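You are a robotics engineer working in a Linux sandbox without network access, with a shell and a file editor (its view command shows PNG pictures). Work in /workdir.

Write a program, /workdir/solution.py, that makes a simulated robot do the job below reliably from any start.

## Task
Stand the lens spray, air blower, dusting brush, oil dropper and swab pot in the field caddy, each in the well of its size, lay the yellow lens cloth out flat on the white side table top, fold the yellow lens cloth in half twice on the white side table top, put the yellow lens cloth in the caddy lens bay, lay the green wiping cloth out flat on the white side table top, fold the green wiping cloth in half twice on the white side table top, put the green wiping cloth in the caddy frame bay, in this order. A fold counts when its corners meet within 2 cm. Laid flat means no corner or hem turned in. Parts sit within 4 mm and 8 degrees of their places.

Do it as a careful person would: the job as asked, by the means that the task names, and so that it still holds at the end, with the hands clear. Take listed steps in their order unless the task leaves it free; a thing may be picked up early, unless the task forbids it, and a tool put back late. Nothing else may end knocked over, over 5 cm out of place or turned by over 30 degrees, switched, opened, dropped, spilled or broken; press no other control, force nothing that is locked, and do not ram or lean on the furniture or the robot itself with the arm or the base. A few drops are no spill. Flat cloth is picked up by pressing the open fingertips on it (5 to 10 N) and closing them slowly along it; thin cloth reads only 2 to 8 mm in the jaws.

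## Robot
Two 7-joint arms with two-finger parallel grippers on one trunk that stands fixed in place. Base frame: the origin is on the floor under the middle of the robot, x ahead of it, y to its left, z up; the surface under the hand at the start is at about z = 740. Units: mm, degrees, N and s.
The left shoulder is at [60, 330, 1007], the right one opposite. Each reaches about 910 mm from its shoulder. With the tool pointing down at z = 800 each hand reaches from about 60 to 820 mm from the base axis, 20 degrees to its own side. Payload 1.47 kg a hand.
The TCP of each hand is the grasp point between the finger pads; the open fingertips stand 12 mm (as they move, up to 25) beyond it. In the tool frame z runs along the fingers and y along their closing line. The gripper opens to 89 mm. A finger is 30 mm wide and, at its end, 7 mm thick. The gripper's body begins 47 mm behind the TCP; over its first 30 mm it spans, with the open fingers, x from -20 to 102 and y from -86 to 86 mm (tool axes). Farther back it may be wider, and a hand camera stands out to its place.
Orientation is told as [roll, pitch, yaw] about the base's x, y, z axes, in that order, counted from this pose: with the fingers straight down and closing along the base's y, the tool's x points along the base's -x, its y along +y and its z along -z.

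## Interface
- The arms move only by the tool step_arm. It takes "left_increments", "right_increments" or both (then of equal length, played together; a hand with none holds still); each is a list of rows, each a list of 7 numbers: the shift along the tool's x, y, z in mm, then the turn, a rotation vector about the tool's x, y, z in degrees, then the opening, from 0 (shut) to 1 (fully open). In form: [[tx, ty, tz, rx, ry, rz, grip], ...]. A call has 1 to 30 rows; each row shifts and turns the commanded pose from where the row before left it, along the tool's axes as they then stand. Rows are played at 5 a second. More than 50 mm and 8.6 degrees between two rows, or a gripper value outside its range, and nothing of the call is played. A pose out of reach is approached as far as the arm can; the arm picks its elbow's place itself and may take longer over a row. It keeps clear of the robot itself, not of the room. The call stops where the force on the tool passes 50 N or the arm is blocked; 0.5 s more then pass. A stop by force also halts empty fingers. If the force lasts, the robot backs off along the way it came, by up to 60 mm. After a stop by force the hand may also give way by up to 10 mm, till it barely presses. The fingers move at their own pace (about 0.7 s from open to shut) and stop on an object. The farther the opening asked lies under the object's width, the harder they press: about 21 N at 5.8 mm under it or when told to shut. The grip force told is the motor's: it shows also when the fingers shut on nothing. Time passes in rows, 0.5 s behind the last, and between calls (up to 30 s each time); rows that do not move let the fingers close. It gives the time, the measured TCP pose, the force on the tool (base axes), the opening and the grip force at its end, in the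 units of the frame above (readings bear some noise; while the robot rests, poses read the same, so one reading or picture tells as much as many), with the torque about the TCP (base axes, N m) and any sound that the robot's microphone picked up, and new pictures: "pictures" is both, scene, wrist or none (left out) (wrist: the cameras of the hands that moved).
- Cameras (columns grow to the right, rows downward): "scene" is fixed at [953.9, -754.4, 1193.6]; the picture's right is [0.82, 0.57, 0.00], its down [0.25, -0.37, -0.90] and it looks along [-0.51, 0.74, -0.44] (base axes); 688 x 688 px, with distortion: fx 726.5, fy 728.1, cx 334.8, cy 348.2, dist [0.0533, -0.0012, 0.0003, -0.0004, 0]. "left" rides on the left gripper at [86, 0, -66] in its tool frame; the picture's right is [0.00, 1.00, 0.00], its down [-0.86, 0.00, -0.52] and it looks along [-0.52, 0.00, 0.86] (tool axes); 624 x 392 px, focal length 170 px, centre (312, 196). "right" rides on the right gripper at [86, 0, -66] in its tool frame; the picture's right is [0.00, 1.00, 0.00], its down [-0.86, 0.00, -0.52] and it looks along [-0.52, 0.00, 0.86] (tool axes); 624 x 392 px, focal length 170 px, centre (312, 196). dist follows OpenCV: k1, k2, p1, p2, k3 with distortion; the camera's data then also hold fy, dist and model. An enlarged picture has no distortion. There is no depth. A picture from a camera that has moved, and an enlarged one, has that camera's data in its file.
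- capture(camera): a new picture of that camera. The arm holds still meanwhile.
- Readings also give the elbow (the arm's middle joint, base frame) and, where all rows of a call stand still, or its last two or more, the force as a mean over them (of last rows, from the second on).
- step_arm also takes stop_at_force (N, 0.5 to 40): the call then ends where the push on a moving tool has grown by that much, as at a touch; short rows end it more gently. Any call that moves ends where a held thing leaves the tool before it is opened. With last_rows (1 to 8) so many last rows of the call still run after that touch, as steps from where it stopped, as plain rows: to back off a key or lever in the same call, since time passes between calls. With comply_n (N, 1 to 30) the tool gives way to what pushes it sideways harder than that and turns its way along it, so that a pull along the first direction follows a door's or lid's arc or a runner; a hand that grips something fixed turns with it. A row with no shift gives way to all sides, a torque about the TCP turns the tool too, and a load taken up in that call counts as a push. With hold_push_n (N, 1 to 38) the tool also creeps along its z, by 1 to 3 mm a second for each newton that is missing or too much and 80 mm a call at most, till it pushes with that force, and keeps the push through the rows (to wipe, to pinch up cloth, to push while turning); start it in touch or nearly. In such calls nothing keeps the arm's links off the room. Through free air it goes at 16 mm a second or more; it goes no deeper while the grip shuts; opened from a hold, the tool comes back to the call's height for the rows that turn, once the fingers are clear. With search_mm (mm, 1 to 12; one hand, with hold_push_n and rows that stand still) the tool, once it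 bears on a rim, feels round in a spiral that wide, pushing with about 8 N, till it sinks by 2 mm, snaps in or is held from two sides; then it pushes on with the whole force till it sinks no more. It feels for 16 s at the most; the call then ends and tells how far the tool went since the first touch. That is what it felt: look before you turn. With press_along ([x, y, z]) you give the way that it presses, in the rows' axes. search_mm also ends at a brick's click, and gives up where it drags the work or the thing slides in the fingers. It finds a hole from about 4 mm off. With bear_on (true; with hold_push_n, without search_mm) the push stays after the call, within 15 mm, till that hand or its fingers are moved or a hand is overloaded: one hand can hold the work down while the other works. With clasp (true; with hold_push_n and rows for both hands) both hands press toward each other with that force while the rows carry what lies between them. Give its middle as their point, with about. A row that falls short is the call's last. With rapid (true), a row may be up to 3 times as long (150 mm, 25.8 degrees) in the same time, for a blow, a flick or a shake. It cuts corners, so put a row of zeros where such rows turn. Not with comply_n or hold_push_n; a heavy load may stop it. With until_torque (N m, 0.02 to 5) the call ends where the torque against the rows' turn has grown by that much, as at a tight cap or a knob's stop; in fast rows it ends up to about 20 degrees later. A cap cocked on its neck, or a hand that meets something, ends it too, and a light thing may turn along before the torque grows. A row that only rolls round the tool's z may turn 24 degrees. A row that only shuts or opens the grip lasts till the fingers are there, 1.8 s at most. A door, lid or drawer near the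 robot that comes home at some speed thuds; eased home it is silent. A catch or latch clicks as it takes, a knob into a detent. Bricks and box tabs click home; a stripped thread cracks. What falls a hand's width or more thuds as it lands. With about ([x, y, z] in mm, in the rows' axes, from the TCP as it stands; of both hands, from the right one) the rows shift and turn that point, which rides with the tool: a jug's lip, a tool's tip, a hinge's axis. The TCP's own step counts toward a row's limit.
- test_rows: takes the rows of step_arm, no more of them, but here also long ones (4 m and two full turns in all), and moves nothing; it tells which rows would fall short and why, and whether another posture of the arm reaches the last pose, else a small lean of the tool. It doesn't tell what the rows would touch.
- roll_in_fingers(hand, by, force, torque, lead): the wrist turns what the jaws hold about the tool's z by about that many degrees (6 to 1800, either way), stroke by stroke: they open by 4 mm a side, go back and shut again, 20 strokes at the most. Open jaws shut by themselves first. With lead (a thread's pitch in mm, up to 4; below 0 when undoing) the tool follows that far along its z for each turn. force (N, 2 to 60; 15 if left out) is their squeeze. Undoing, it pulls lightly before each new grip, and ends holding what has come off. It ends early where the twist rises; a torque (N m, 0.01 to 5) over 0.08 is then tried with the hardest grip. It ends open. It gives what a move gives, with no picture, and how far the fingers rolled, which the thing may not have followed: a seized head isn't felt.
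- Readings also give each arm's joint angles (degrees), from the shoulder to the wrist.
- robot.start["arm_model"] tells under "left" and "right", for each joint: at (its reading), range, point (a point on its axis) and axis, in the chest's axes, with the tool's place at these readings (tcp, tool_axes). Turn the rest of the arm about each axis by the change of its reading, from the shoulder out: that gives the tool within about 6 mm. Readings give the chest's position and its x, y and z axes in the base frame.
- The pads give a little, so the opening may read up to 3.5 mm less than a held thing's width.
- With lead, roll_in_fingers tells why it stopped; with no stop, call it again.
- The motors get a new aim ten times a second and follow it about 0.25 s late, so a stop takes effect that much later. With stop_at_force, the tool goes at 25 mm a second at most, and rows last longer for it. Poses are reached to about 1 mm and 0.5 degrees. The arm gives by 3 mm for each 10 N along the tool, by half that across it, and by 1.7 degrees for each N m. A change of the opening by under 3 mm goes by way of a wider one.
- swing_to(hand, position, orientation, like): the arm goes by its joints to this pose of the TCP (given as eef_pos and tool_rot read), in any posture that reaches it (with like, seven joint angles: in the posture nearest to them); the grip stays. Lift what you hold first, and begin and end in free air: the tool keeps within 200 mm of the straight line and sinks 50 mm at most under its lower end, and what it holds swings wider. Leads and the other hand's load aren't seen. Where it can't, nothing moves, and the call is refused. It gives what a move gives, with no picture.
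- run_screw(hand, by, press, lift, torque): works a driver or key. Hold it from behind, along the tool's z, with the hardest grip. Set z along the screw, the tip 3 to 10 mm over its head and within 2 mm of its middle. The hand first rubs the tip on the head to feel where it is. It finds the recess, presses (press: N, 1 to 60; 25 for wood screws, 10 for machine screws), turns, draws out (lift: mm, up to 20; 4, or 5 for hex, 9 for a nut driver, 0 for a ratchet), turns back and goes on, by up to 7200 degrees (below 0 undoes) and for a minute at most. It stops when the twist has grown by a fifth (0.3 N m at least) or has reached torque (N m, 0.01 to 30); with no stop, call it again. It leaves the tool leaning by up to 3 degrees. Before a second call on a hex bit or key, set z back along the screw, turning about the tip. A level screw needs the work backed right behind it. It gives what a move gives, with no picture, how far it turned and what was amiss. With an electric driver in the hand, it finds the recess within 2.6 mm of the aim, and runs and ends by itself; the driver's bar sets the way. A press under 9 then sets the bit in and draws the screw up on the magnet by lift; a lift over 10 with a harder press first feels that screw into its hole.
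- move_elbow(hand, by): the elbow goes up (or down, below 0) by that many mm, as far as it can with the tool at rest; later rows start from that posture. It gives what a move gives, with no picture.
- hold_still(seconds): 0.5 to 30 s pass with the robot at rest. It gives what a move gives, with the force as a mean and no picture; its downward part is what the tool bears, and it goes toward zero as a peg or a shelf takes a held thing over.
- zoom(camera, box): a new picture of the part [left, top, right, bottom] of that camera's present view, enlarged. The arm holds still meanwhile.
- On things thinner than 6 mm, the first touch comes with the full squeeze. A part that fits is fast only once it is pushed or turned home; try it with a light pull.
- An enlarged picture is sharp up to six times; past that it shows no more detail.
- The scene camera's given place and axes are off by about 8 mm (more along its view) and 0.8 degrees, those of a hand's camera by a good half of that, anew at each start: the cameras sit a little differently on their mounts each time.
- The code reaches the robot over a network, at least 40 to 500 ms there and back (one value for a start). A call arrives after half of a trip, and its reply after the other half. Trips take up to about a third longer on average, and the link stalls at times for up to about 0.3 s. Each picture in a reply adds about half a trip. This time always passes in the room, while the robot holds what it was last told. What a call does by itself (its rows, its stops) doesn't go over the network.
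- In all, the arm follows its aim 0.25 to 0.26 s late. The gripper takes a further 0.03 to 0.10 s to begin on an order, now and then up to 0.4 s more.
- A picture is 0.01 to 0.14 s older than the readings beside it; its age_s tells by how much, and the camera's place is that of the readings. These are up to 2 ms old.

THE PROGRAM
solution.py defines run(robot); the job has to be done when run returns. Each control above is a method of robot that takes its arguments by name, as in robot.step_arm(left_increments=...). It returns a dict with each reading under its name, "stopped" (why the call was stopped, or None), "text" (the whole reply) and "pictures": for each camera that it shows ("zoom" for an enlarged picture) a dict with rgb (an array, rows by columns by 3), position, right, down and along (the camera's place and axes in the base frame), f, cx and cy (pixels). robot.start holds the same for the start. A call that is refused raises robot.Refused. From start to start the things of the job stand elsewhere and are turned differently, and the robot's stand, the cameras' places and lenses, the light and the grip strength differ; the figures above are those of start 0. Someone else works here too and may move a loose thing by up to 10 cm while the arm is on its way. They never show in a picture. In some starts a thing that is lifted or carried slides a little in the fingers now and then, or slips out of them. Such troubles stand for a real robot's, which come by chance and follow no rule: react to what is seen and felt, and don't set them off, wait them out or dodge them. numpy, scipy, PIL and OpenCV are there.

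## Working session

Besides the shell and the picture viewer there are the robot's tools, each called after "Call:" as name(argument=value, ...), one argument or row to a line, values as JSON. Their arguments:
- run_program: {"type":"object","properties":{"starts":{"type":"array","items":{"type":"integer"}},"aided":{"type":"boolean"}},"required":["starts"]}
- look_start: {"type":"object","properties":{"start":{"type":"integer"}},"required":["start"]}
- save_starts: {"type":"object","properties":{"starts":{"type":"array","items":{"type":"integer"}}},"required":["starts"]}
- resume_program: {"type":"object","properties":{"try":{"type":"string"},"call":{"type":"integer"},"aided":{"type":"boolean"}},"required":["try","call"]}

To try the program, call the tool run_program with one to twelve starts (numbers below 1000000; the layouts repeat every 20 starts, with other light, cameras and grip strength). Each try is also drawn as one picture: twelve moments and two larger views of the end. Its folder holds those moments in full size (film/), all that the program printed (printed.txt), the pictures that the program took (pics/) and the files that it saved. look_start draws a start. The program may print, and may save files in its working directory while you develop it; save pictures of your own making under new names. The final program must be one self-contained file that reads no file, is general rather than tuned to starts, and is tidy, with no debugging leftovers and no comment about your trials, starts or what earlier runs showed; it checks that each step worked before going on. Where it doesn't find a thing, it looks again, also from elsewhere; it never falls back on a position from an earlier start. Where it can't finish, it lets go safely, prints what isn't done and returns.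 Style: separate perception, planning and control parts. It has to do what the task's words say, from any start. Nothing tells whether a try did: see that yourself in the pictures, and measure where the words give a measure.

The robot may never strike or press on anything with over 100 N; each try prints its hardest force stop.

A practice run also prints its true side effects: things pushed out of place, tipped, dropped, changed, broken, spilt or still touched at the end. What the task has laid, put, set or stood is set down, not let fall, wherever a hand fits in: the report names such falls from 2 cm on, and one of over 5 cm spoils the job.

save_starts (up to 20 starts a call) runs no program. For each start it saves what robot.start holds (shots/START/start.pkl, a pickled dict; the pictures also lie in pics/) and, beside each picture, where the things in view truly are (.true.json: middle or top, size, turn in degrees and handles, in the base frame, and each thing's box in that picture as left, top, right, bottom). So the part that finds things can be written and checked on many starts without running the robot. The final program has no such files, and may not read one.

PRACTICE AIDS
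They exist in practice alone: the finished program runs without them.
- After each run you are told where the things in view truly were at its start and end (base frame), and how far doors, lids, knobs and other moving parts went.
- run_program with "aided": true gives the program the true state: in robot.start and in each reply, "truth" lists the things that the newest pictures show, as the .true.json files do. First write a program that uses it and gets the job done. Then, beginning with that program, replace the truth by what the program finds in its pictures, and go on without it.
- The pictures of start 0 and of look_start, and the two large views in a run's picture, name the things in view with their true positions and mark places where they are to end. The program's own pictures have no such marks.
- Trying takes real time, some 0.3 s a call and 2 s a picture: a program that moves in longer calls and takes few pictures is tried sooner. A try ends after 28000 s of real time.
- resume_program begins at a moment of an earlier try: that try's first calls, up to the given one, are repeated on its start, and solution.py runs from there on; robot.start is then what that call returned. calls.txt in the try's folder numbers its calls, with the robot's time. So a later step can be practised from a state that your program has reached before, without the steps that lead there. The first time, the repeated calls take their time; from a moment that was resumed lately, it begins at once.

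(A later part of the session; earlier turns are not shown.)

Call:
run_program(
  starts=[260,261,262,264,265,266,267,269,270,273,275,278],
  aided=true,
)

```text
start 260: the program ran to its end; ended at 1100 s after 459 calls; force stops 0; side effects: none; picture: runs/084_start260/film.png
truly, at the start (base frame, mm): dusting brush middle [456.0, 71.0, 785.0], turned 96.0 degrees; lens spray middle [407.0, -5.0, 790.0], turned -105.0 degrees; oil dropper middle [397.0, 150.0, 772.0], turned -116.0 degrees; air blower middle [592.0, 2.0, 799.0], turned -49.0 degrees; swab pot middle [536.0, 107.0, 780.0], turned -37.0 degrees; yellow lens cloth middle [467.0, 313.0, 755.0], its own corners [[390.0, 347.0, 741.0], [441.0, 320.0, 741.0], [547.0, 216.0, 741.0], [405.0, 314.0, 760.0]], 27% lying open; white side table top top [610.0, 99.0, 740.0], turned -90.0 degrees; caddy lens bay top [444.0, -177.0, 744.0], turned -90.0 degrees; green wiping cloth middle [614.0, 323.0, 757.0], its own corners [[648.0, 371.0, 741.0], [671.0, 303.0, 742.0], [655.0, 306.0, 780.0], [521.0, 348.0, 741.0]], 26% lying open; caddy frame bay top [609.0, -177.0, 744.0], turned -90.0 degrees; field caddy middle [588.0, -177.0, 757.0], turned -90.0 degrees; stub aerial middle [545.0, -349.0, 795.0], turned -90.0 degrees; green key cap middle [383.0, -365.0, 775.0], turned -90.0 degrees; stub aerial middle [545.0, -393.0, 795.0], turned -90.0 degrees; round cell middle [485.0, -415.0, 781.0], turned -90.0 degrees; round cell middle [433.0, -415.0, 781.0], turned -90.0 degrees
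truly, at the end (base frame, mm): dusting brush middle [715.0, -117.0, 789.0], turned 55.0 degrees; lens spray middle [716.0, -176.0, 793.0], turned -135.0 degrees; oil dropper middle [715.0, -237.0, 776.0], turned -162.0 degrees; air blower middle [780.0, -133.0, 803.0], turned -66.0 degrees; swab pot middle [780.0, -219.0, 784.0], turned -86.0 degrees; yellow lens cloth middle [442.0, -178.0, 748.0], its own corners [[364.0, -234.0, 751.0], [384.0, -232.0, 747.0], [394.0, -247.0, 745.0], [386.0, -234.0, 745.0]], 27% lying open; white side table top top [610.0, 99.0, 740.0], turned -90.0 degrees; caddy lens bay top [444.0, -177.0, 744.0], turned -90.0 degrees; green wiping cloth middle [618.0, -181.0, 749.0], its own corners [[554.0, -242.0, 748.0], [561.0, -242.0, 747.0], [564.0, -245.0, 745.0], [560.0, -241.0, 751.0]], 25% lying open; caddy frame bay top [609.0, -177.0, 744.0], turned -90.0 degrees; green key cap middle [383.0, -365.0, 775.0], turned -90.0 degrees; stub aerial middle [545.0, -349.0, 795.0], turned -90.0 degrees; red key cap middle [383.0, -415.0, 775.0], turned -90.0 degrees; round cell middle [433.0, -415.0, 781.0], turned -90.0 degrees; field caddy middle [588.0, -177.0, 757.0], turned -90.0 degrees; round cell middle [485.0, -415.0, 781.0], turned -90.0 degrees
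truly, parts that move: bench scale tare button slides from 0 (shut) to 2 (open) mm: -0 at the start, -0 to -0 on the way, -0 at the end; servo tester switch turns from -22 (shut) to 22 (open) degrees: -22 at the start, -22 to -22 on the way, -22 at the end

start 261: the program ran to its end; ended at 1120 s after 474 calls; force stops 0; side effects: none; picture: runs/084_start261/film.png
truly, at the start (base frame, mm): dusting brush middle [451.0, 97.0, 785.0], turned 59.0 degrees; lens spray middle [601.0, 63.0, 790.0], turned 105.0 degrees; oil dropper middle [577.0, 140.0, 772.0], turned -123.0 degrees; air blower middle [456.0, 20.0, 799.0], turned -97.0 degrees; swab pot middle [531.0, 72.0, 780.0], turned 120.0 degrees; yellow lens cloth middle [517.0, 313.0, 755.0], its own corners [[440.0, 347.0, 741.0], [491.0, 320.0, 741.0], [597.0, 216.0, 741.0], [455.0, 314.0, 760.0]], 27% lying open; white side table top top [660.0, 99.0, 740.0], turned -90.0 degrees; caddy lens bay top [494.0, -177.0, 744.0], turned -90.0 degrees; green wiping cloth middle [664.0, 323.0, 757.0], its own corners [[698.0, 371.0, 741.0], [721.0, 303.0, 742.0], [705.0, 306.0, 780.0], [571.0, 348.0, 741.0]], 26% lying open; caddy frame bay top [659.0, -177.0, 744.0], turned -90.0 degrees; green key cap middle [433.0, -365.0, 775.0], turned -90.0 degrees; field caddy middle [638.0, -177.0, 757.0], turned -90.0 degrees; stub aerial middle [595.0, -349.0, 795.0], turned -90.0 degrees; round cell middle [483.0, -415.0, 781.0], turned -90.0 degrees; stub aerial middle [595.0, -393.0, 795.0], turned -90.0 degrees; red key cap middle [433.0, -415.0, 775.0], turned -90.0 degrees
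truly, at the end (base frame, mm): dusting brush middle [766.0, -118.0, 789.0], turned 3.0 degrees; lens spray middle [765.0, -178.0, 793.0], turned 121.0 degrees; oil dropper middle [766.0, -238.0, 776.0], turned -165.0 degrees; air blower middle [829.0, -135.0, 803.0], turned -124.0 degrees; swab pot middle [829.0, -221.0, 784.0], turned 72.0 degrees; yellow lens cloth middle [493.0, -181.0, 748.0], its own corners [[423.0, -243.0, 748.0], [427.0, -242.0, 745.0], [447.0, -245.0, 748.0], [449.0, -243.0, 748.0]], 26% lying open; white side table top top [660.0, 99.0, 740.0], turned -90.0 degrees; caddy lens bay top [494.0, -177.0, 744.0], turned -90.0 degrees; green wiping cloth middle [654.0, -182.0, 750.0], its own corners [[591.0, -244.0, 747.0], [601.0, -229.0, 747.0], [602.0, -249.0, 745.0], [610.0, -231.0, 752.0]], 26% lying open; caddy frame bay top [659.0, -177.0, 744.0], turned -90.0 degrees; field caddy middle [638.0, -177.0, 757.0], turned -90.0 degrees; stub aerial middle [595.0, -349.0, 795.0], turned -90.0 degrees; stub aerial middle [595.0, -393.0, 795.0], turned -90.0 degrees; round cell middle [535.0, -415.0, 781.0], turned -90.0 degrees; green key cap middle [433.0, -365.0, 775.0], turned -90.0 degrees; stub aerial middle [595.0, -437.0, 795.0], turned -90.0 degrees
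truly, parts that move: bench scale tare button slides from 0 (shut) to 2 (open) mm: -0 at the start, -0 to -0 on the way, -0 at the end; servo tester switch turns from -22 (shut) to 22 (open) degrees: -22 at the start, -22 to -22 on the way, -22 at the end

start 262: the program ran to its end; ended at 1148 s after 461 calls; force stops 0; side effects: none; picture: runs/084_start262/film.png
truly, at the start (base frame, mm): dusting brush middle [517.0, 192.0, 785.0], turned 102.0 degrees; lens spray middle [575.0, -49.0, 790.0], turned 116.0 degrees; oil dropper middle [390.0, 39.0, 772.0], turned -101.0 degrees; air blower middle [649.0, 73.0, 799.0], turned -11.0 degrees; swab pot middle [495.0, 6.0, 780.0], turned 53.0 degrees; yellow lens cloth middle [517.0, 313.0, 755.0], its own corners [[440.0, 346.0, 741.0], [491.0, 320.0, 741.0], [597.0, 216.0, 741.0], [455.0, 313.0, 760.0]], 27% lying open; white side table top top [660.0, 98.0, 740.0], turned -90.0 degrees; caddy lens bay top [494.0, -177.0, 744.0], turned -90.0 degrees; green wiping cloth middle [665.0, 322.0, 757.0], its own corners [[698.0, 371.0, 741.0], [721.0, 303.0, 742.0], [705.0, 305.0, 780.0], [571.0, 347.0, 741.0]], 26% lying open; caddy frame bay top [659.0, -177.0, 744.0], turned -90.0 degrees; green key cap middle [433.0, -365.0, 775.0], turned -90.0 degrees; stub aerial middle [595.0, -349.0, 795.0], turned -90.0 degrees; red key cap middle [433.0, -415.0, 775.0], turned -90.0 degrees; field caddy middle [638.0, -177.0, 757.0], turned -90.0 degrees; round cell middle [483.0, -415.0, 781.0], turned -90.0 degrees; round cell middle [535.0, -415.0, 781.0], turned -90.0 degrees
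truly, at the end (base frame, mm): dusting brush middle [766.0, -116.0, 789.0], turned 56.0 degrees; lens spray middle [765.0, -177.0, 793.0], turned 55.0 degrees; oil dropper middle [765.0, -237.0, 776.0], turned -142.0 degrees; air blower middle [831.0, -134.0, 803.0], turned -31.0 degrees; swab pot middle [831.0, -220.0, 784.0], turned 8.0 degrees; yellow lens cloth middle [491.0, -178.0, 750.0], its own corners [[444.0, -244.0, 751.0], [441.0, -242.0, 748.0], [426.0, -248.0, 745.0], [445.0, -234.0, 759.0]], 26% lying open; white side table top top [660.0, 98.0, 740.0], turned -90.0 degrees; caddy lens bay top [494.0, -177.0, 744.0], turned -90.0 degrees; green wiping cloth middle [670.0, -173.0, 750.0], its own corners [[607.0, -233.0, 749.0], [617.0, -238.0, 747.0], [611.0, -231.0, 746.0], [612.0, -236.0, 745.0]], 24% lying open; caddy frame bay top [659.0, -177.0, 744.0], turned -90.0 degrees; green key cap middle [433.0, -365.0, 775.0], turned -90.0 degrees; stub aerial middle [595.0, -349.0, 795.0], turned -90.0 degrees; red key cap middle [433.0, -415.0, 775.0], turned -90.0 degrees; round cell middle [483.0, -415.0, 781.0], turned -90.0 degrees; field caddy middle [638.0, -177.0, 757.0], turned -90.0 degrees; round cell middle [535.0, -415.0, 781.0], turned -90.0 degrees
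truly, parts that move: bench scale tare button slides from 0 (shut) to 2 (open) mm: -0 at the start, -0 to -0 on the way, -0 at the end; servo tester switch turns from -22 (shut) to 22 (open) degrees: -22 at the start, -22 to -22 on the way, -22 at the end

start 264: the program ran to its end; ended at 1257 s after 539 calls; force stops 0; side effects: none; picture: runs/084_start264/film.png
truly, at the start (base frame, mm): dusting brush middle [413.0, 228.0, 785.0], turned 14.0 degrees; lens spray middle [291.0, 83.0, 790.0], turned -128.0 degrees; oil dropper middle [365.0, 228.0, 772.0], turned 165.0 degrees; air blower middle [426.0, 86.0, 799.0], turned -48.0 degrees; swab pot middle [584.0, 158.0, 780.0], turned 41.0 degrees; yellow lens cloth middle [417.0, 413.0, 755.0], its own corners [[340.0, 447.0, 741.0], [391.0, 420.0, 741.0], [497.0, 316.0, 741.0], [355.0, 414.0, 760.0]], 27% lying open; white side table top top [560.0, 198.0, 740.0], turned -90.0 degrees; caddy lens bay top [394.0, -77.0, 744.0], turned -90.0 degrees; green wiping cloth middle [564.0, 423.0, 757.0], its own corners [[598.0, 471.0, 741.0], [621.0, 403.0, 742.0], [605.0, 406.0, 780.0], [471.0, 448.0, 741.0]], 26% lying open; caddy frame bay top [559.0, -77.0, 744.0], turned -90.0 degrees; field caddy middle [538.0, -77.0, 757.0], turned -90.0 degrees; stub aerial middle [495.0, -249.0, 795.0], turned -90.0 degrees; stub aerial middle [495.0, -293.0, 795.0], turned -90.0 degrees; green key cap middle [333.0, -265.0, 775.0], turned -90.0 degrees; round cell middle [435.0, -315.0, 781.0], turned -90.0 degrees; round cell middle [383.0, -315.0, 781.0], turned -90.0 degrees
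truly, at the end (base frame, mm): dusting brush middle [666.0, -18.0, 789.0], turned 0.0 degrees; lens spray middle [667.0, -77.0, 793.0], turned -177.0 degrees; oil dropper middle [666.0, -138.0, 776.0], turned 122.0 degrees; air blower middle [729.0, -34.0, 803.0], turned -83.0 degrees; swab pot middle [731.0, -121.0, 784.0], turned -5.0 degrees; yellow lens cloth middle [396.0, -80.0, 749.0], its own corners [[347.0, -149.0, 749.0], [334.0, -132.0, 747.0], [342.0, -153.0, 747.0], [350.0, -149.0, 745.0]], 26% lying open; white side table top top [560.0, 198.0, 740.0], turned -90.0 degrees; caddy lens bay top [394.0, -77.0, 744.0], turned -90.0 degrees; green wiping cloth middle [563.0, -74.0, 748.0], its own corners [[506.0, -138.0, 747.0], [515.0, -139.0, 747.0], [500.0, -136.0, 746.0], [505.0, -139.0, 745.0]], 25% lying open; caddy frame bay top [559.0, -77.0, 744.0], turned -90.0 degrees; green key cap middle [333.0, -265.0, 775.0], turned -90.0 degrees; stub aerial middle [495.0, -249.0, 795.0], turned -90.0 degrees; red key cap middle [333.0, -315.0, 775.0], turned -90.0 degrees; round cell middle [383.0, -315.0, 781.0], turned -90.0 degrees; field caddy middle [538.0, -77.0, 757.0], turned -90.0 degrees; round cell middle [435.0, -315.0, 781.0], turned -90.0 degrees
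truly, parts that move: bench scale tare button slides from 0 (shut) to 2 (open) mm: -0 at the start, -0 to -0 on the way, -0 at the end; servo tester switch turns from -22 (shut) to 22 (open) degrees: -22 at the start, -22 to -22 on the way, -22 at the end

start 265: the program ran to its end; ended at 1123 s after 542 calls; force stops 0; side effects: none; picture: runs/084_start265/film.png
truly, at the start (base frame, mm): dusting brush middle [407.0, 149.0, 785.0], turned 146.0 degrees; lens spray middle [452.0, 12.0, 790.0], turned 65.0 degrees; oil dropper middle [306.0, -47.0, 772.0], turned -72.0 degrees; air blower middle [540.0, 40.0, 799.0], turned -49.0 degrees; swab pot middle [361.0, 44.0, 780.0], turned 62.0 degrees; yellow lens cloth middle [417.0, 313.0, 755.0], its own corners [[340.0, 347.0, 741.0], [391.0, 320.0, 741.0], [497.0, 216.0, 741.0], [355.0, 313.0, 760.0]], 27% lying open; white side table top top [560.0, 98.0, 740.0], turned -90.0 degrees; caddy lens bay top [394.0, -177.0, 744.0], turned -90.0 degrees; green wiping cloth middle [565.0, 322.0, 757.0], its own corners [[598.0, 371.0, 741.0], [621.0, 303.0, 742.0], [605.0, 305.0, 780.0], [471.0, 347.0, 741.0]], 26% lying open; caddy frame bay top [559.0, -177.0, 744.0], turned -90.0 degrees; field caddy middle [538.0, -177.0, 757.0], turned -90.0 degrees; stub aerial middle [495.0, -349.0, 795.0], turned -90.0 degrees; green key cap middle [333.0, -365.0, 775.0], turned -90.0 degrees; stub aerial middle [495.0, -393.0, 795.0], turned -90.0 degrees; round cell middle [383.0, -415.0, 781.0], turned -90.0 degrees; round cell middle [435.0, -415.0, 781.0], turned -90.0 degrees
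truly, at the end (base frame, mm): dusting brush middle [666.0, -116.0, 789.0], turned 91.0 degrees; lens spray middle [665.0, -177.0, 793.0], turned 74.0 degrees; oil dropper middle [665.0, -237.0, 776.0], turned -137.0 degrees; air blower middle [730.0, -133.0, 803.0], turned -71.0 degrees; swab pot middle [730.0, -220.0, 784.0], turned 7.0 degrees; yellow lens cloth middle [408.0, 21.0, 747.0], its own corners [[488.0, -86.0, 762.0], [324.0, -83.0, 765.0], [284.0, 129.0, 741.0], [530.0, 121.0, 741.0]], 72% lying open; white side table top top [560.0, 98.0, 740.0], turned -90.0 degrees; caddy lens bay top [394.0, -177.0, 744.0], turned -90.0 degrees; green wiping cloth middle [568.0, -174.0, 751.0], its own corners [[499.0, -232.0, 748.0], [510.0, -221.0, 757.0], [507.0, -224.0, 754.0], [501.0, -231.0, 756.0]], 25% lying open; caddy frame bay top [559.0, -177.0, 744.0], turned -90.0 degrees; green key cap middle [333.0, -365.0, 775.0], turned -90.0 degrees; round cell middle [383.0, -415.0, 781.0], turned -90.0 degrees; stub aerial middle [495.0, -349.0, 795.0], turned -90.0 degrees; red key cap middle [333.0, -415.0, 775.0], turned -90.0 degrees; round cell middle [435.0, -415.0, 781.0], turned -90.0 degrees; stub aerial middle [495.0, -393.0, 795.0], turned -90.0 degrees
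truly, parts that move: bench scale tare button slides from 0 (shut) to 2 (open) mm: -0 at the start, -0 to -0 on the way, -0 at the end; servo tester switch turns from -22 (shut) to 22 (open) degrees: -22 at the start, -22 to -22 on the way, -22 at the end

start 266: the program ran to its end; ended at 1157 s after 515 calls; force stops 0; side effects: none; picture: runs/084_start266/film.png
truly, at the start (base frame, mm): dusting brush middle [458.0, 131.0, 785.0], turned 6.0 degrees; lens spray middle [373.0, 95.0, 790.0], turned -11.0 degrees; oil dropper middle [407.0, 168.0, 772.0], turned 25.0 degrees; air blower middle [540.0, 118.0, 799.0], turned -167.0 degrees; swab pot middle [463.0, 38.0, 780.0], turned 129.0 degrees; yellow lens cloth middle [418.0, 363.0, 755.0], its own corners [[340.0, 397.0, 741.0], [391.0, 370.0, 741.0], [497.0, 266.0, 741.0], [355.0, 363.0, 760.0]], 27% lying open; white side table top top [560.0, 148.0, 740.0], turned -90.0 degrees; caddy lens bay top [394.0, -127.0, 744.0], turned -90.0 degrees; green wiping cloth middle [565.0, 372.0, 757.0], its own corners [[598.0, 421.0, 741.0], [621.0, 353.0, 742.0], [605.0, 355.0, 780.0], [471.0, 397.0, 741.0]], 26% lying open; caddy frame bay top [559.0, -127.0, 744.0], turned -90.0 degrees; field caddy middle [538.0, -127.0, 757.0], turned -90.0 degrees; stub aerial middle [495.0, -299.0, 795.0], turned -90.0 degrees; stub aerial middle [495.0, -343.0, 795.0], turned -90.0 degrees; green key cap middle [333.0, -315.0, 775.0], turned -90.0 degrees; round cell middle [435.0, -365.0, 781.0], turned -90.0 degrees; round cell middle [383.0, -365.0, 781.0], turned -90.0 degrees
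truly, at the end (base frame, mm): dusting brush middle [666.0, -68.0, 789.0], turned -87.0 degrees; lens spray middle [665.0, -127.0, 793.0], turned -51.0 degrees; oil dropper middle [665.0, -188.0, 776.0], turned -17.0 degrees; air blower middle [731.0, -84.0, 803.0], turned -170.0 degrees; swab pot middle [730.0, -171.0, 784.0], turned 80.0 degrees; yellow lens cloth middle [401.0, -131.0, 752.0], its own corners [[353.0, -198.0, 748.0], [392.0, -144.0, 748.0], [325.0, -188.0, 747.0], [344.0, -184.0, 747.0]], 26% lying open; white side table top top [560.0, 148.0, 740.0], turned -90.0 degrees; caddy lens bay top [394.0, -127.0, 744.0], turned -90.0 degrees; green wiping cloth middle [565.0, 372.0, 757.0], its own corners [[598.0, 421.0, 741.0], [621.0, 353.0, 742.0], [605.0, 355.0, 780.0], [471.0, 397.0, 741.0]], 26% lying open; caddy frame bay top [559.0, -127.0, 744.0], turned -90.0 degrees; green key cap middle [333.0, -315.0, 775.0], turned -90.0 degrees; stub aerial middle [495.0, -299.0, 795.0], turned -90.0 degrees; red key cap middle [333.0, -365.0, 775.0], turned -90.0 degrees; round cell middle [383.0, -365.0, 781.0], turned -90.0 degrees; round cell middle [435.0, -365.0, 781.0], turned -90.0 degrees; cell holder middle [415.0, -365.0, 771.0], turned -90.0 degrees
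truly, parts that move: bench scale tare button slides from 0 (shut) to 2 (open) mm: -0 at the start, -0 to -0 on the way, -0 at the end; servo tester switch turns from -22 (shut) to 22 (open) degrees: -22 at the start, -22 to -22 on the way, -22 at the end

start 267: the program ran to its end; ended at 1188 s after 512 calls; force stops 0; side effects: none; picture: runs/084_start267/film.png
truly, at the start (base frame, mm): dusting brush middle [555.0, 133.0, 785.0], turned 59.0 degrees; lens spray middle [365.0, 235.0, 790.0], turned -18.0 degrees; oil dropper middle [402.0, 67.0, 772.0], turned -84.0 degrees; air blower middle [455.0, -2.0, 799.0], turned 161.0 degrees; swab pot middle [581.0, -31.0, 780.0], turned 153.0 degrees; yellow lens cloth middle [467.0, 313.0, 755.0], its own corners [[390.0, 346.0, 741.0], [441.0, 320.0, 741.0], [547.0, 216.0, 741.0], [405.0, 313.0, 760.0]], 27% lying open; white side table top top [610.0, 98.0, 740.0], turned -90.0 degrees; caddy lens bay top [444.0, -177.0, 744.0], turned -90.0 degrees; green wiping cloth middle [615.0, 322.0, 757.0], its own corners [[648.0, 371.0, 741.0], [671.0, 303.0, 742.0], [655.0, 305.0, 780.0], [521.0, 347.0, 741.0]], 26% lying open; caddy frame bay top [609.0, -177.0, 744.0], turned -90.0 degrees; field caddy middle [588.0, -177.0, 757.0], turned -90.0 degrees; stub aerial middle [545.0, -349.0, 795.0], turned -90.0 degrees; green key cap middle [383.0, -365.0, 775.0], turned -90.0 degrees; stub aerial middle [545.0, -393.0, 795.0], turned -90.0 degrees; round cell middle [433.0, -415.0, 781.0], turned -90.0 degrees; round cell middle [485.0, -415.0, 781.0], turned -90.0 degrees
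truly, at the end (base frame, mm): dusting brush middle [716.0, -117.0, 789.0], turned 23.0 degrees; lens spray middle [717.0, -176.0, 793.0], turned -66.0 degrees; oil dropper middle [717.0, -238.0, 776.0], turned -126.0 degrees; air blower middle [780.0, -135.0, 803.0], turned 136.0 degrees; swab pot middle [781.0, -221.0, 784.0], turned 117.0 degrees; yellow lens cloth middle [486.0, 66.0, 747.0], its own corners [[434.0, 3.0, 742.0], [429.0, 19.0, 744.0], [416.0, 0.0, 745.0], [505.0, 19.0, 740.0]], 27% lying open; white side table top top [610.0, 98.0, 740.0], turned -90.0 degrees; caddy lens bay top [444.0, -177.0, 744.0], turned -90.0 degrees; green wiping cloth middle [610.0, -175.0, 750.0], its own corners [[544.0, -233.0, 751.0], [554.0, -231.0, 747.0], [542.0, -231.0, 747.0], [547.0, -231.0, 753.0]], 25% lying open; caddy frame bay top [609.0, -177.0, 744.0], turned -90.0 degrees; green key cap middle [383.0, -365.0, 775.0], turned -90.0 degrees; red key cap middle [383.0, -415.0, 775.0], turned -90.0 degrees; round cell middle [433.0, -415.0, 781.0], turned -90.0 degrees; round cell middle [485.0, -415.0, 781.0], turned -90.0 degrees; menu knob middle [383.0, -467.0, 778.0], turned -90.0 degrees; stub aerial middle [545.0, -349.0, 795.0], turned -90.0 degrees
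truly, parts that move: bench scale tare button slides from 0 (shut) to 2 (open) mm: -0 at the start, -0 to -0 on the way, -0 at the end; servo tester switch turns from -22 (shut) to 22 (open) degrees: -22 at the start, -22 to -22 on the way, -22 at the end

start 269: the program ran to its end; ended at 1310 s after 496 calls; force stops 0; side effects: none; picture: runs/084_start269/film.png
truly, at the start (base frame, mm): dusting brush middle [457.0, 141.0, 785.0], turned -69.0 degrees; lens spray middle [427.0, 4.0, 790.0], turned -84.0 degrees; oil dropper middle [349.0, 75.0, 772.0], turned 46.0 degrees; air blower middle [348.0, 9.0, 799.0], turned 62.0 degrees; swab pot middle [599.0, 4.0, 780.0], turned 141.0 degrees; yellow lens cloth middle [417.0, 313.0, 755.0], its own corners [[340.0, 347.0, 741.0], [391.0, 320.0, 741.0], [497.0, 216.0, 741.0], [355.0, 313.0, 760.0]], 27% lying open; white side table top top [560.0, 98.0, 740.0], turned -90.0 degrees; caddy lens bay top [394.0, -177.0, 744.0], turned -90.0 degrees; green wiping cloth middle [565.0, 322.0, 757.0], its own corners [[598.0, 371.0, 741.0], [621.0, 303.0, 742.0], [605.0, 305.0, 780.0], [471.0, 347.0, 741.0]], 26% lying open; caddy frame bay top [559.0, -177.0, 744.0], turned -90.0 degrees; field caddy middle [538.0, -177.0, 757.0], turned -90.0 degrees; stub aerial middle [495.0, -349.0, 795.0], turned -90.0 degrees; stub aerial middle [495.0, -393.0, 795.0], turned -90.0 degrees; green key cap middle [333.0, -365.0, 775.0], turned -90.0 degrees; round cell middle [435.0, -415.0, 781.0], turned -90.0 degrees; round cell middle [383.0, -415.0, 781.0], turned -90.0 degrees
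truly, at the end (base frame, mm): dusting brush middle [666.0, -118.0, 789.0], turned -119.0 degrees; lens spray middle [666.0, -176.0, 793.0], turned -162.0 degrees; oil dropper middle [666.0, -237.0, 776.0], turned -1.0 degrees; air blower middle [730.0, -135.0, 803.0], turned 29.0 degrees; swab pot middle [729.0, -219.0, 784.0], turned 98.0 degrees; yellow lens cloth middle [404.0, -178.0, 748.0], its own corners [[346.0, -244.0, 747.0], [346.0, -231.0, 749.0], [345.0, -242.0, 745.0], [346.0, -238.0, 747.0]], 25% lying open; white side table top top [560.0, 98.0, 740.0], turned -90.0 degrees; caddy lens bay top [394.0, -177.0, 744.0], turned -90.0 degrees; green wiping cloth middle [558.0, -176.0, 750.0], its own corners [[498.0, -242.0, 746.0], [506.0, -239.0, 760.0], [499.0, -235.0, 753.0], [501.0, -232.0, 750.0]], 25% lying open; caddy frame bay top [559.0, -177.0, 744.0], turned -90.0 degrees; field caddy middle [538.0, -177.0, 757.0], turned -90.0 degrees; stub aerial middle [495.0, -349.0, 795.0], turned -90.0 degrees; stub aerial middle [495.0, -393.0, 795.0], turned -90.0 degrees; round cell middle [435.0, -415.0, 781.0], turned -90.0 degrees; green key cap middle [333.0, -365.0, 775.0], turned -90.0 degrees; stub aerial middle [495.0, -437.0, 795.0], turned -90.0 degrees
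truly, parts that move: bench scale tare button slides from 0 (shut) to 2 (open) mm: -0 at the start, -0 to -0 on the way, -0 at the end; servo tester switch turns from -22 (shut) to 22 (open) degrees: -22 at the start, -22 to -22 on the way, -22 at the end

start 270: the program ran to its end; ended at 1091 s after 584 calls; force stops 0; side effects: none; picture: runs/084_start270/film.png
truly, at the start (base frame, mm): dusting brush middle [457.0, 147.0, 785.0], turned 90.0 degrees; lens spray middle [321.0, 61.0, 790.0], turned 78.0 degrees; oil dropper middle [476.0, 104.0, 772.0], turned 117.0 degrees; air blower middle [485.0, 40.0, 799.0], turned 68.0 degrees; swab pot middle [536.0, 178.0, 780.0], turned -178.0 degrees; yellow lens cloth middle [367.0, 363.0, 755.0], its own corners [[290.0, 397.0, 741.0], [341.0, 370.0, 741.0], [447.0, 266.0, 741.0], [305.0, 364.0, 760.0]], 27% lying open; white side table top top [510.0, 148.0, 740.0], turned -90.0 degrees; caddy lens bay top [344.0, -127.0, 744.0], turned -90.0 degrees; green wiping cloth middle [514.0, 373.0, 757.0], its own corners [[548.0, 421.0, 741.0], [571.0, 353.0, 742.0], [555.0, 356.0, 780.0], [421.0, 398.0, 741.0]], 26% lying open; caddy frame bay top [509.0, -127.0, 744.0], turned -90.0 degrees; field caddy middle [488.0, -127.0, 757.0], turned -90.0 degrees; stub aerial middle [445.0, -299.0, 795.0], turned -90.0 degrees; stub aerial middle [445.0, -343.0, 795.0], turned -90.0 degrees; bench scale middle [595.0, -335.0, 769.0], turned -90.0 degrees; stub aerial middle [445.0, -387.0, 795.0], turned -90.0 degrees; bench scale tare button middle [516.0, -384.0, 779.0], slid to -0.0 (shut 0.0, open 2.0)
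truly, at the end (base frame, mm): dusting brush middle [616.0, -67.0, 789.0], turned 100.0 degrees; lens spray middle [615.0, -126.0, 793.0], turned 37.0 degrees; oil dropper middle [615.0, -187.0, 776.0], turned 85.0 degrees; air blower middle [681.0, -84.0, 803.0], turned 44.0 degrees; swab pot middle [681.0, -169.0, 784.0], turned 129.0 degrees; yellow lens cloth middle [343.0, -124.0, 748.0], its own corners [[285.0, -189.0, 748.0], [284.0, -171.0, 753.0], [294.0, -190.0, 754.0], [288.0, -187.0, 745.0]], 25% lying open; white side table top top [510.0, 148.0, 740.0], turned -90.0 degrees; caddy lens bay top [344.0, -127.0, 744.0], turned -90.0 degrees; green wiping cloth middle [516.0, 372.0, 757.0], its own corners [[548.0, 421.0, 741.0], [571.0, 355.0, 742.0], [563.0, 362.0, 774.0], [420.0, 385.0, 741.0]], 26% lying open; caddy frame bay top [509.0, -127.0, 744.0], turned -90.0 degrees; green key cap middle [283.0, -315.0, 775.0], turned -90.0 degrees; stub aerial middle [445.0, -299.0, 795.0], turned -90.0 degrees; red key cap middle [283.0, -365.0, 775.0], turned -90.0 degrees; round cell middle [333.0, -365.0, 781.0], turned -90.0 degrees; field caddy middle [488.0, -127.0, 757.0], turned -90.0 degrees; round cell middle [385.0, -365.0, 781.0], turned -90.0 degrees
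truly, parts that move: bench scale tare button slides from 0 (shut) to 2 (open) mm: -0 at the start, -0 to -0 on the way, -0 at the end; servo tester switch turns from -22 (shut) to 22 (open) degrees: -22 at the start, -22 to -22 on the way, -22 at the end

start 273: the program ran to its end; ended at 916 s after 430 calls; force stops 0; side effects: none; picture: runs/084_start273/film.png
truly, at the start (base frame, mm): dusting brush middle [289.0, 144.0, 785.0], turned -170.0 degrees; lens spray middle [535.0, 258.0, 790.0], turned -53.0 degrees; oil dropper middle [529.0, 30.0, 772.0], turned 128.0 degrees; air blower middle [389.0, 33.0, 799.0], turned 58.0 degrees; swab pot middle [367.0, 131.0, 780.0], turned 51.0 degrees; yellow lens cloth middle [418.0, 363.0, 755.0], its own corners [[340.0, 397.0, 741.0], [391.0, 370.0, 741.0], [497.0, 266.0, 741.0], [355.0, 363.0, 760.0]], 27% lying open; white side table top top [560.0, 148.0, 740.0], turned -90.0 degrees; caddy lens bay top [394.0, -127.0, 744.0], turned -90.0 degrees; green wiping cloth middle [565.0, 372.0, 757.0], its own corners [[598.0, 421.0, 741.0], [621.0, 353.0, 742.0], [605.0, 355.0, 780.0], [471.0, 397.0, 741.0]], 26% lying open; caddy frame bay top [559.0, -127.0, 744.0], turned -90.0 degrees; field caddy middle [538.0, -127.0, 757.0], turned -90.0 degrees; stub aerial middle [495.0, -299.0, 795.0], turned -90.0 degrees; stub aerial middle [495.0, -343.0, 795.0], turned -90.0 degrees; green key cap middle [333.0, -315.0, 775.0], turned -90.0 degrees; round cell middle [435.0, -365.0, 781.0], turned -90.0 degrees; round cell middle [383.0, -365.0, 781.0], turned -90.0 degrees
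truly, at the end (base frame, mm): dusting brush middle [665.0, -68.0, 789.0], turned 121.0 degrees; lens spray middle [665.0, -127.0, 793.0], turned -91.0 degrees; oil dropper middle [666.0, -188.0, 776.0], turned 104.0 degrees; air blower middle [729.0, -84.0, 803.0], turned 25.0 degrees; swab pot middle [730.0, -171.0, 784.0], turned -18.0 degrees; yellow lens cloth middle [398.0, -133.0, 750.0], its own corners [[340.0, -206.0, 745.0], [354.0, -187.0, 748.0], [343.0, -190.0, 748.0], [334.0, -193.0, 746.0]], 26% lying open; white side table top top [560.0, 148.0, 740.0], turned -90.0 degrees; caddy lens bay top [394.0, -127.0, 744.0], turned -90.0 degrees; green wiping cloth middle [557.0, -130.0, 749.0], its own corners [[513.0, -202.0, 756.0], [513.0, -199.0, 753.0], [500.0, -200.0, 748.0], [505.0, -191.0, 761.0]], 25% lying open; caddy frame bay top [559.0, -127.0, 744.0], turned -90.0 degrees; field caddy middle [538.0, -127.0, 757.0], turned -90.0 degrees; stub aerial middle [495.0, -299.0, 795.0], turned -90.0 degrees; stub aerial middle [495.0, -343.0, 795.0], turned -90.0 degrees; round cell middle [435.0, -365.0, 781.0], turned -90.0 degrees; green key cap middle [333.0, -315.0, 775.0], turned -90.0 degrees; stub aerial middle [495.0, -387.0, 795.0], turned -90.0 degrees
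truly, parts that move: bench scale tare button slides from 0 (shut) to 2 (open) mm: -0 at the start, -0 to -0 on the way, -0 at the end; servo tester switch turns from -22 (shut) to 22 (open) degrees: -22 at the start, -22 to -22 on the way, -22 at the end

start 275: the program ran to its end; ended at 1347 s after 592 calls; force stops 0; side effects: none; picture: runs/084_start275/film.png
truly, at the start (base frame, mm): dusting brush middle [611.0, 57.0, 785.0], turned -136.0 degrees; lens spray middle [406.0, 125.0, 790.0], turned 36.0 degrees; oil dropper middle [377.0, 57.0, 772.0], turned 60.0 degrees; air blower middle [231.0, 172.0, 799.0], turned 30.0 degrees; swab pot middle [484.0, 82.0, 780.0], turned 10.0 degrees; yellow lens cloth middle [368.0, 363.0, 755.0], its own corners [[290.0, 397.0, 741.0], [341.0, 370.0, 741.0], [447.0, 266.0, 741.0], [305.0, 363.0, 760.0]], 27% lying open; white side table top top [510.0, 148.0, 740.0], turned -90.0 degrees; caddy lens bay top [344.0, -127.0, 744.0], turned -90.0 degrees; green wiping cloth middle [515.0, 372.0, 757.0], its own corners [[548.0, 421.0, 741.0], [571.0, 353.0, 742.0], [555.0, 355.0, 780.0], [421.0, 397.0, 741.0]], 26% lying open; caddy frame bay top [509.0, -127.0, 744.0], turned -90.0 degrees; field caddy middle [488.0, -127.0, 757.0], turned -90.0 degrees; stub aerial middle [445.0, -299.0, 795.0], turned -90.0 degrees; stub aerial middle [445.0, -343.0, 795.0], turned -90.0 degrees
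truly, at the end (base frame, mm): dusting brush middle [616.0, -68.0, 789.0], turned -176.0 degrees; lens spray middle [616.0, -126.0, 793.0], turned 7.0 degrees; oil dropper middle [617.0, -187.0, 776.0], turned 26.0 degrees; air blower middle [681.0, -85.0, 803.0], turned -24.0 degrees; swab pot middle [679.0, -171.0, 784.0], turned -40.0 degrees; yellow lens cloth middle [503.0, 168.0, 749.0], its own corners [[566.0, 24.0, 742.0], [458.0, 194.0, 754.0], [507.0, 287.0, 749.0], [455.0, 161.0, 740.0]], 34% lying open; white side table top top [510.0, 148.0, 740.0], turned -90.0 degrees; caddy lens bay top [344.0, -127.0, 744.0], turned -90.0 degrees; green wiping cloth middle [510.0, -126.0, 749.0], its own corners [[450.0, -186.0, 759.0], [457.0, -193.0, 751.0], [449.0, -192.0, 747.0], [457.0, -177.0, 764.0]], 26% lying open; caddy frame bay top [509.0, -127.0, 744.0], turned -90.0 degrees; stub aerial middle [445.0, -299.0, 795.0], turned -90.0 degrees; stub aerial middle [445.0, -343.0, 795.0], turned -90.0 degrees; round cell middle [385.0, -365.0, 781.0], turned -90.0 degrees; round cell middle [333.0, -365.0, 781.0], turned -90.0 degrees; green key cap middle [283.0, -315.0, 775.0], turned -90.0 degrees; stub aerial middle [445.0, -387.0, 795.0], turned -90.0 degrees
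truly, parts that move: bench scale tare button slides from 0 (shut) to 2 (open) mm: -0 at the start, -0 to -0 on the way, -0 at the end; servo tester switch turns from -22 (shut) to 22 (open) degrees: -22 at the start, -22 to -22 on the way, -22 at the end

start 278: the program ran to its end; ended at 1374 s after 525 calls; force stops 0; side effects: none; picture: runs/084_start278/film.png
truly, at the start (base frame, mm): dusting brush middle [655.0, 70.0, 785.0], turned 117.0 degrees; lens spray middle [527.0, 29.0, 790.0], turned -35.0 degrees; oil dropper middle [368.0, 113.0, 772.0], turned -62.0 degrees; air blower middle [424.0, 153.0, 799.0], turned 156.0 degrees; swab pot middle [423.0, 33.0, 780.0], turned 97.0 degrees; yellow lens cloth middle [467.0, 313.0, 755.0], its own corners [[390.0, 347.0, 741.0], [441.0, 320.0, 741.0], [547.0, 216.0, 741.0], [405.0, 314.0, 760.0]], 27% lying open; white side table top top [610.0, 99.0, 740.0], turned -90.0 degrees; caddy lens bay top [444.0, -177.0, 744.0], turned -90.0 degrees; green wiping cloth middle [614.0, 323.0, 757.0], its own corners [[648.0, 371.0, 741.0], [671.0, 303.0, 742.0], [655.0, 306.0, 780.0], [521.0, 348.0, 741.0]], 26% lying open; caddy frame bay top [609.0, -177.0, 744.0], turned -90.0 degrees; field caddy middle [588.0, -177.0, 757.0], turned -90.0 degrees; stub aerial middle [545.0, -349.0, 795.0], turned -90.0 degrees; green key cap middle [383.0, -365.0, 775.0], turned -90.0 degrees; stub aerial middle [545.0, -393.0, 795.0], turned -90.0 degrees; round cell middle [433.0, -415.0, 781.0], turned -90.0 degrees; round cell middle [485.0, -415.0, 781.0], turned -90.0 degrees
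truly, at the end (base frame, mm): dusting brush middle [715.0, -116.0, 789.0], turned 83.0 degrees; lens spray middle [715.0, -177.0, 793.0], turned -48.0 degrees; oil dropper middle [716.0, -236.0, 776.0], turned -95.0 degrees; air blower middle [779.0, -133.0, 803.0], turned 118.0 degrees; swab pot middle [781.0, -220.0, 784.0], turned 45.0 degrees; yellow lens cloth middle [447.0, -181.0, 749.0], its own corners [[390.0, -247.0, 750.0], [408.0, -252.0, 745.0], [404.0, -248.0, 760.0], [403.0, -247.0, 756.0]], 25% lying open; white side table top top [610.0, 99.0, 740.0], turned -90.0 degrees; caddy lens bay top [444.0, -177.0, 744.0], turned -90.0 degrees; green wiping cloth middle [622.0, -179.0, 749.0], its own corners [[557.0, -231.0, 755.0], [564.0, -243.0, 757.0], [565.0, -244.0, 750.0], [564.0, -235.0, 757.0]], 26% lying open; caddy frame bay top [609.0, -177.0, 744.0], turned -90.0 degrees; green key cap middle [383.0, -365.0, 775.0], turned -90.0 degrees; stub aerial middle [545.0, -349.0, 795.0], turned -90.0 degrees; red key cap middle [383.0, -415.0, 775.0], turned -90.0 degrees; round cell middle [433.0, -415.0, 781.0], turned -90.0 degrees; field caddy middle [588.0, -177.0, 757.0], turned -90.0 degrees; round cell middle [485.0, -415.0, 781.0], turned -90.0 degrees
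truly, parts that move: bench scale tare button slides from 0 (shut) to 2 (open) mm: -0 at the start, -0 to -0 on the way, -0 at the end; servo tester switch turns from -22 (shut) to 22 (open) degrees: -22 at the start, -22 to -22 on the way, -22 at the end
```

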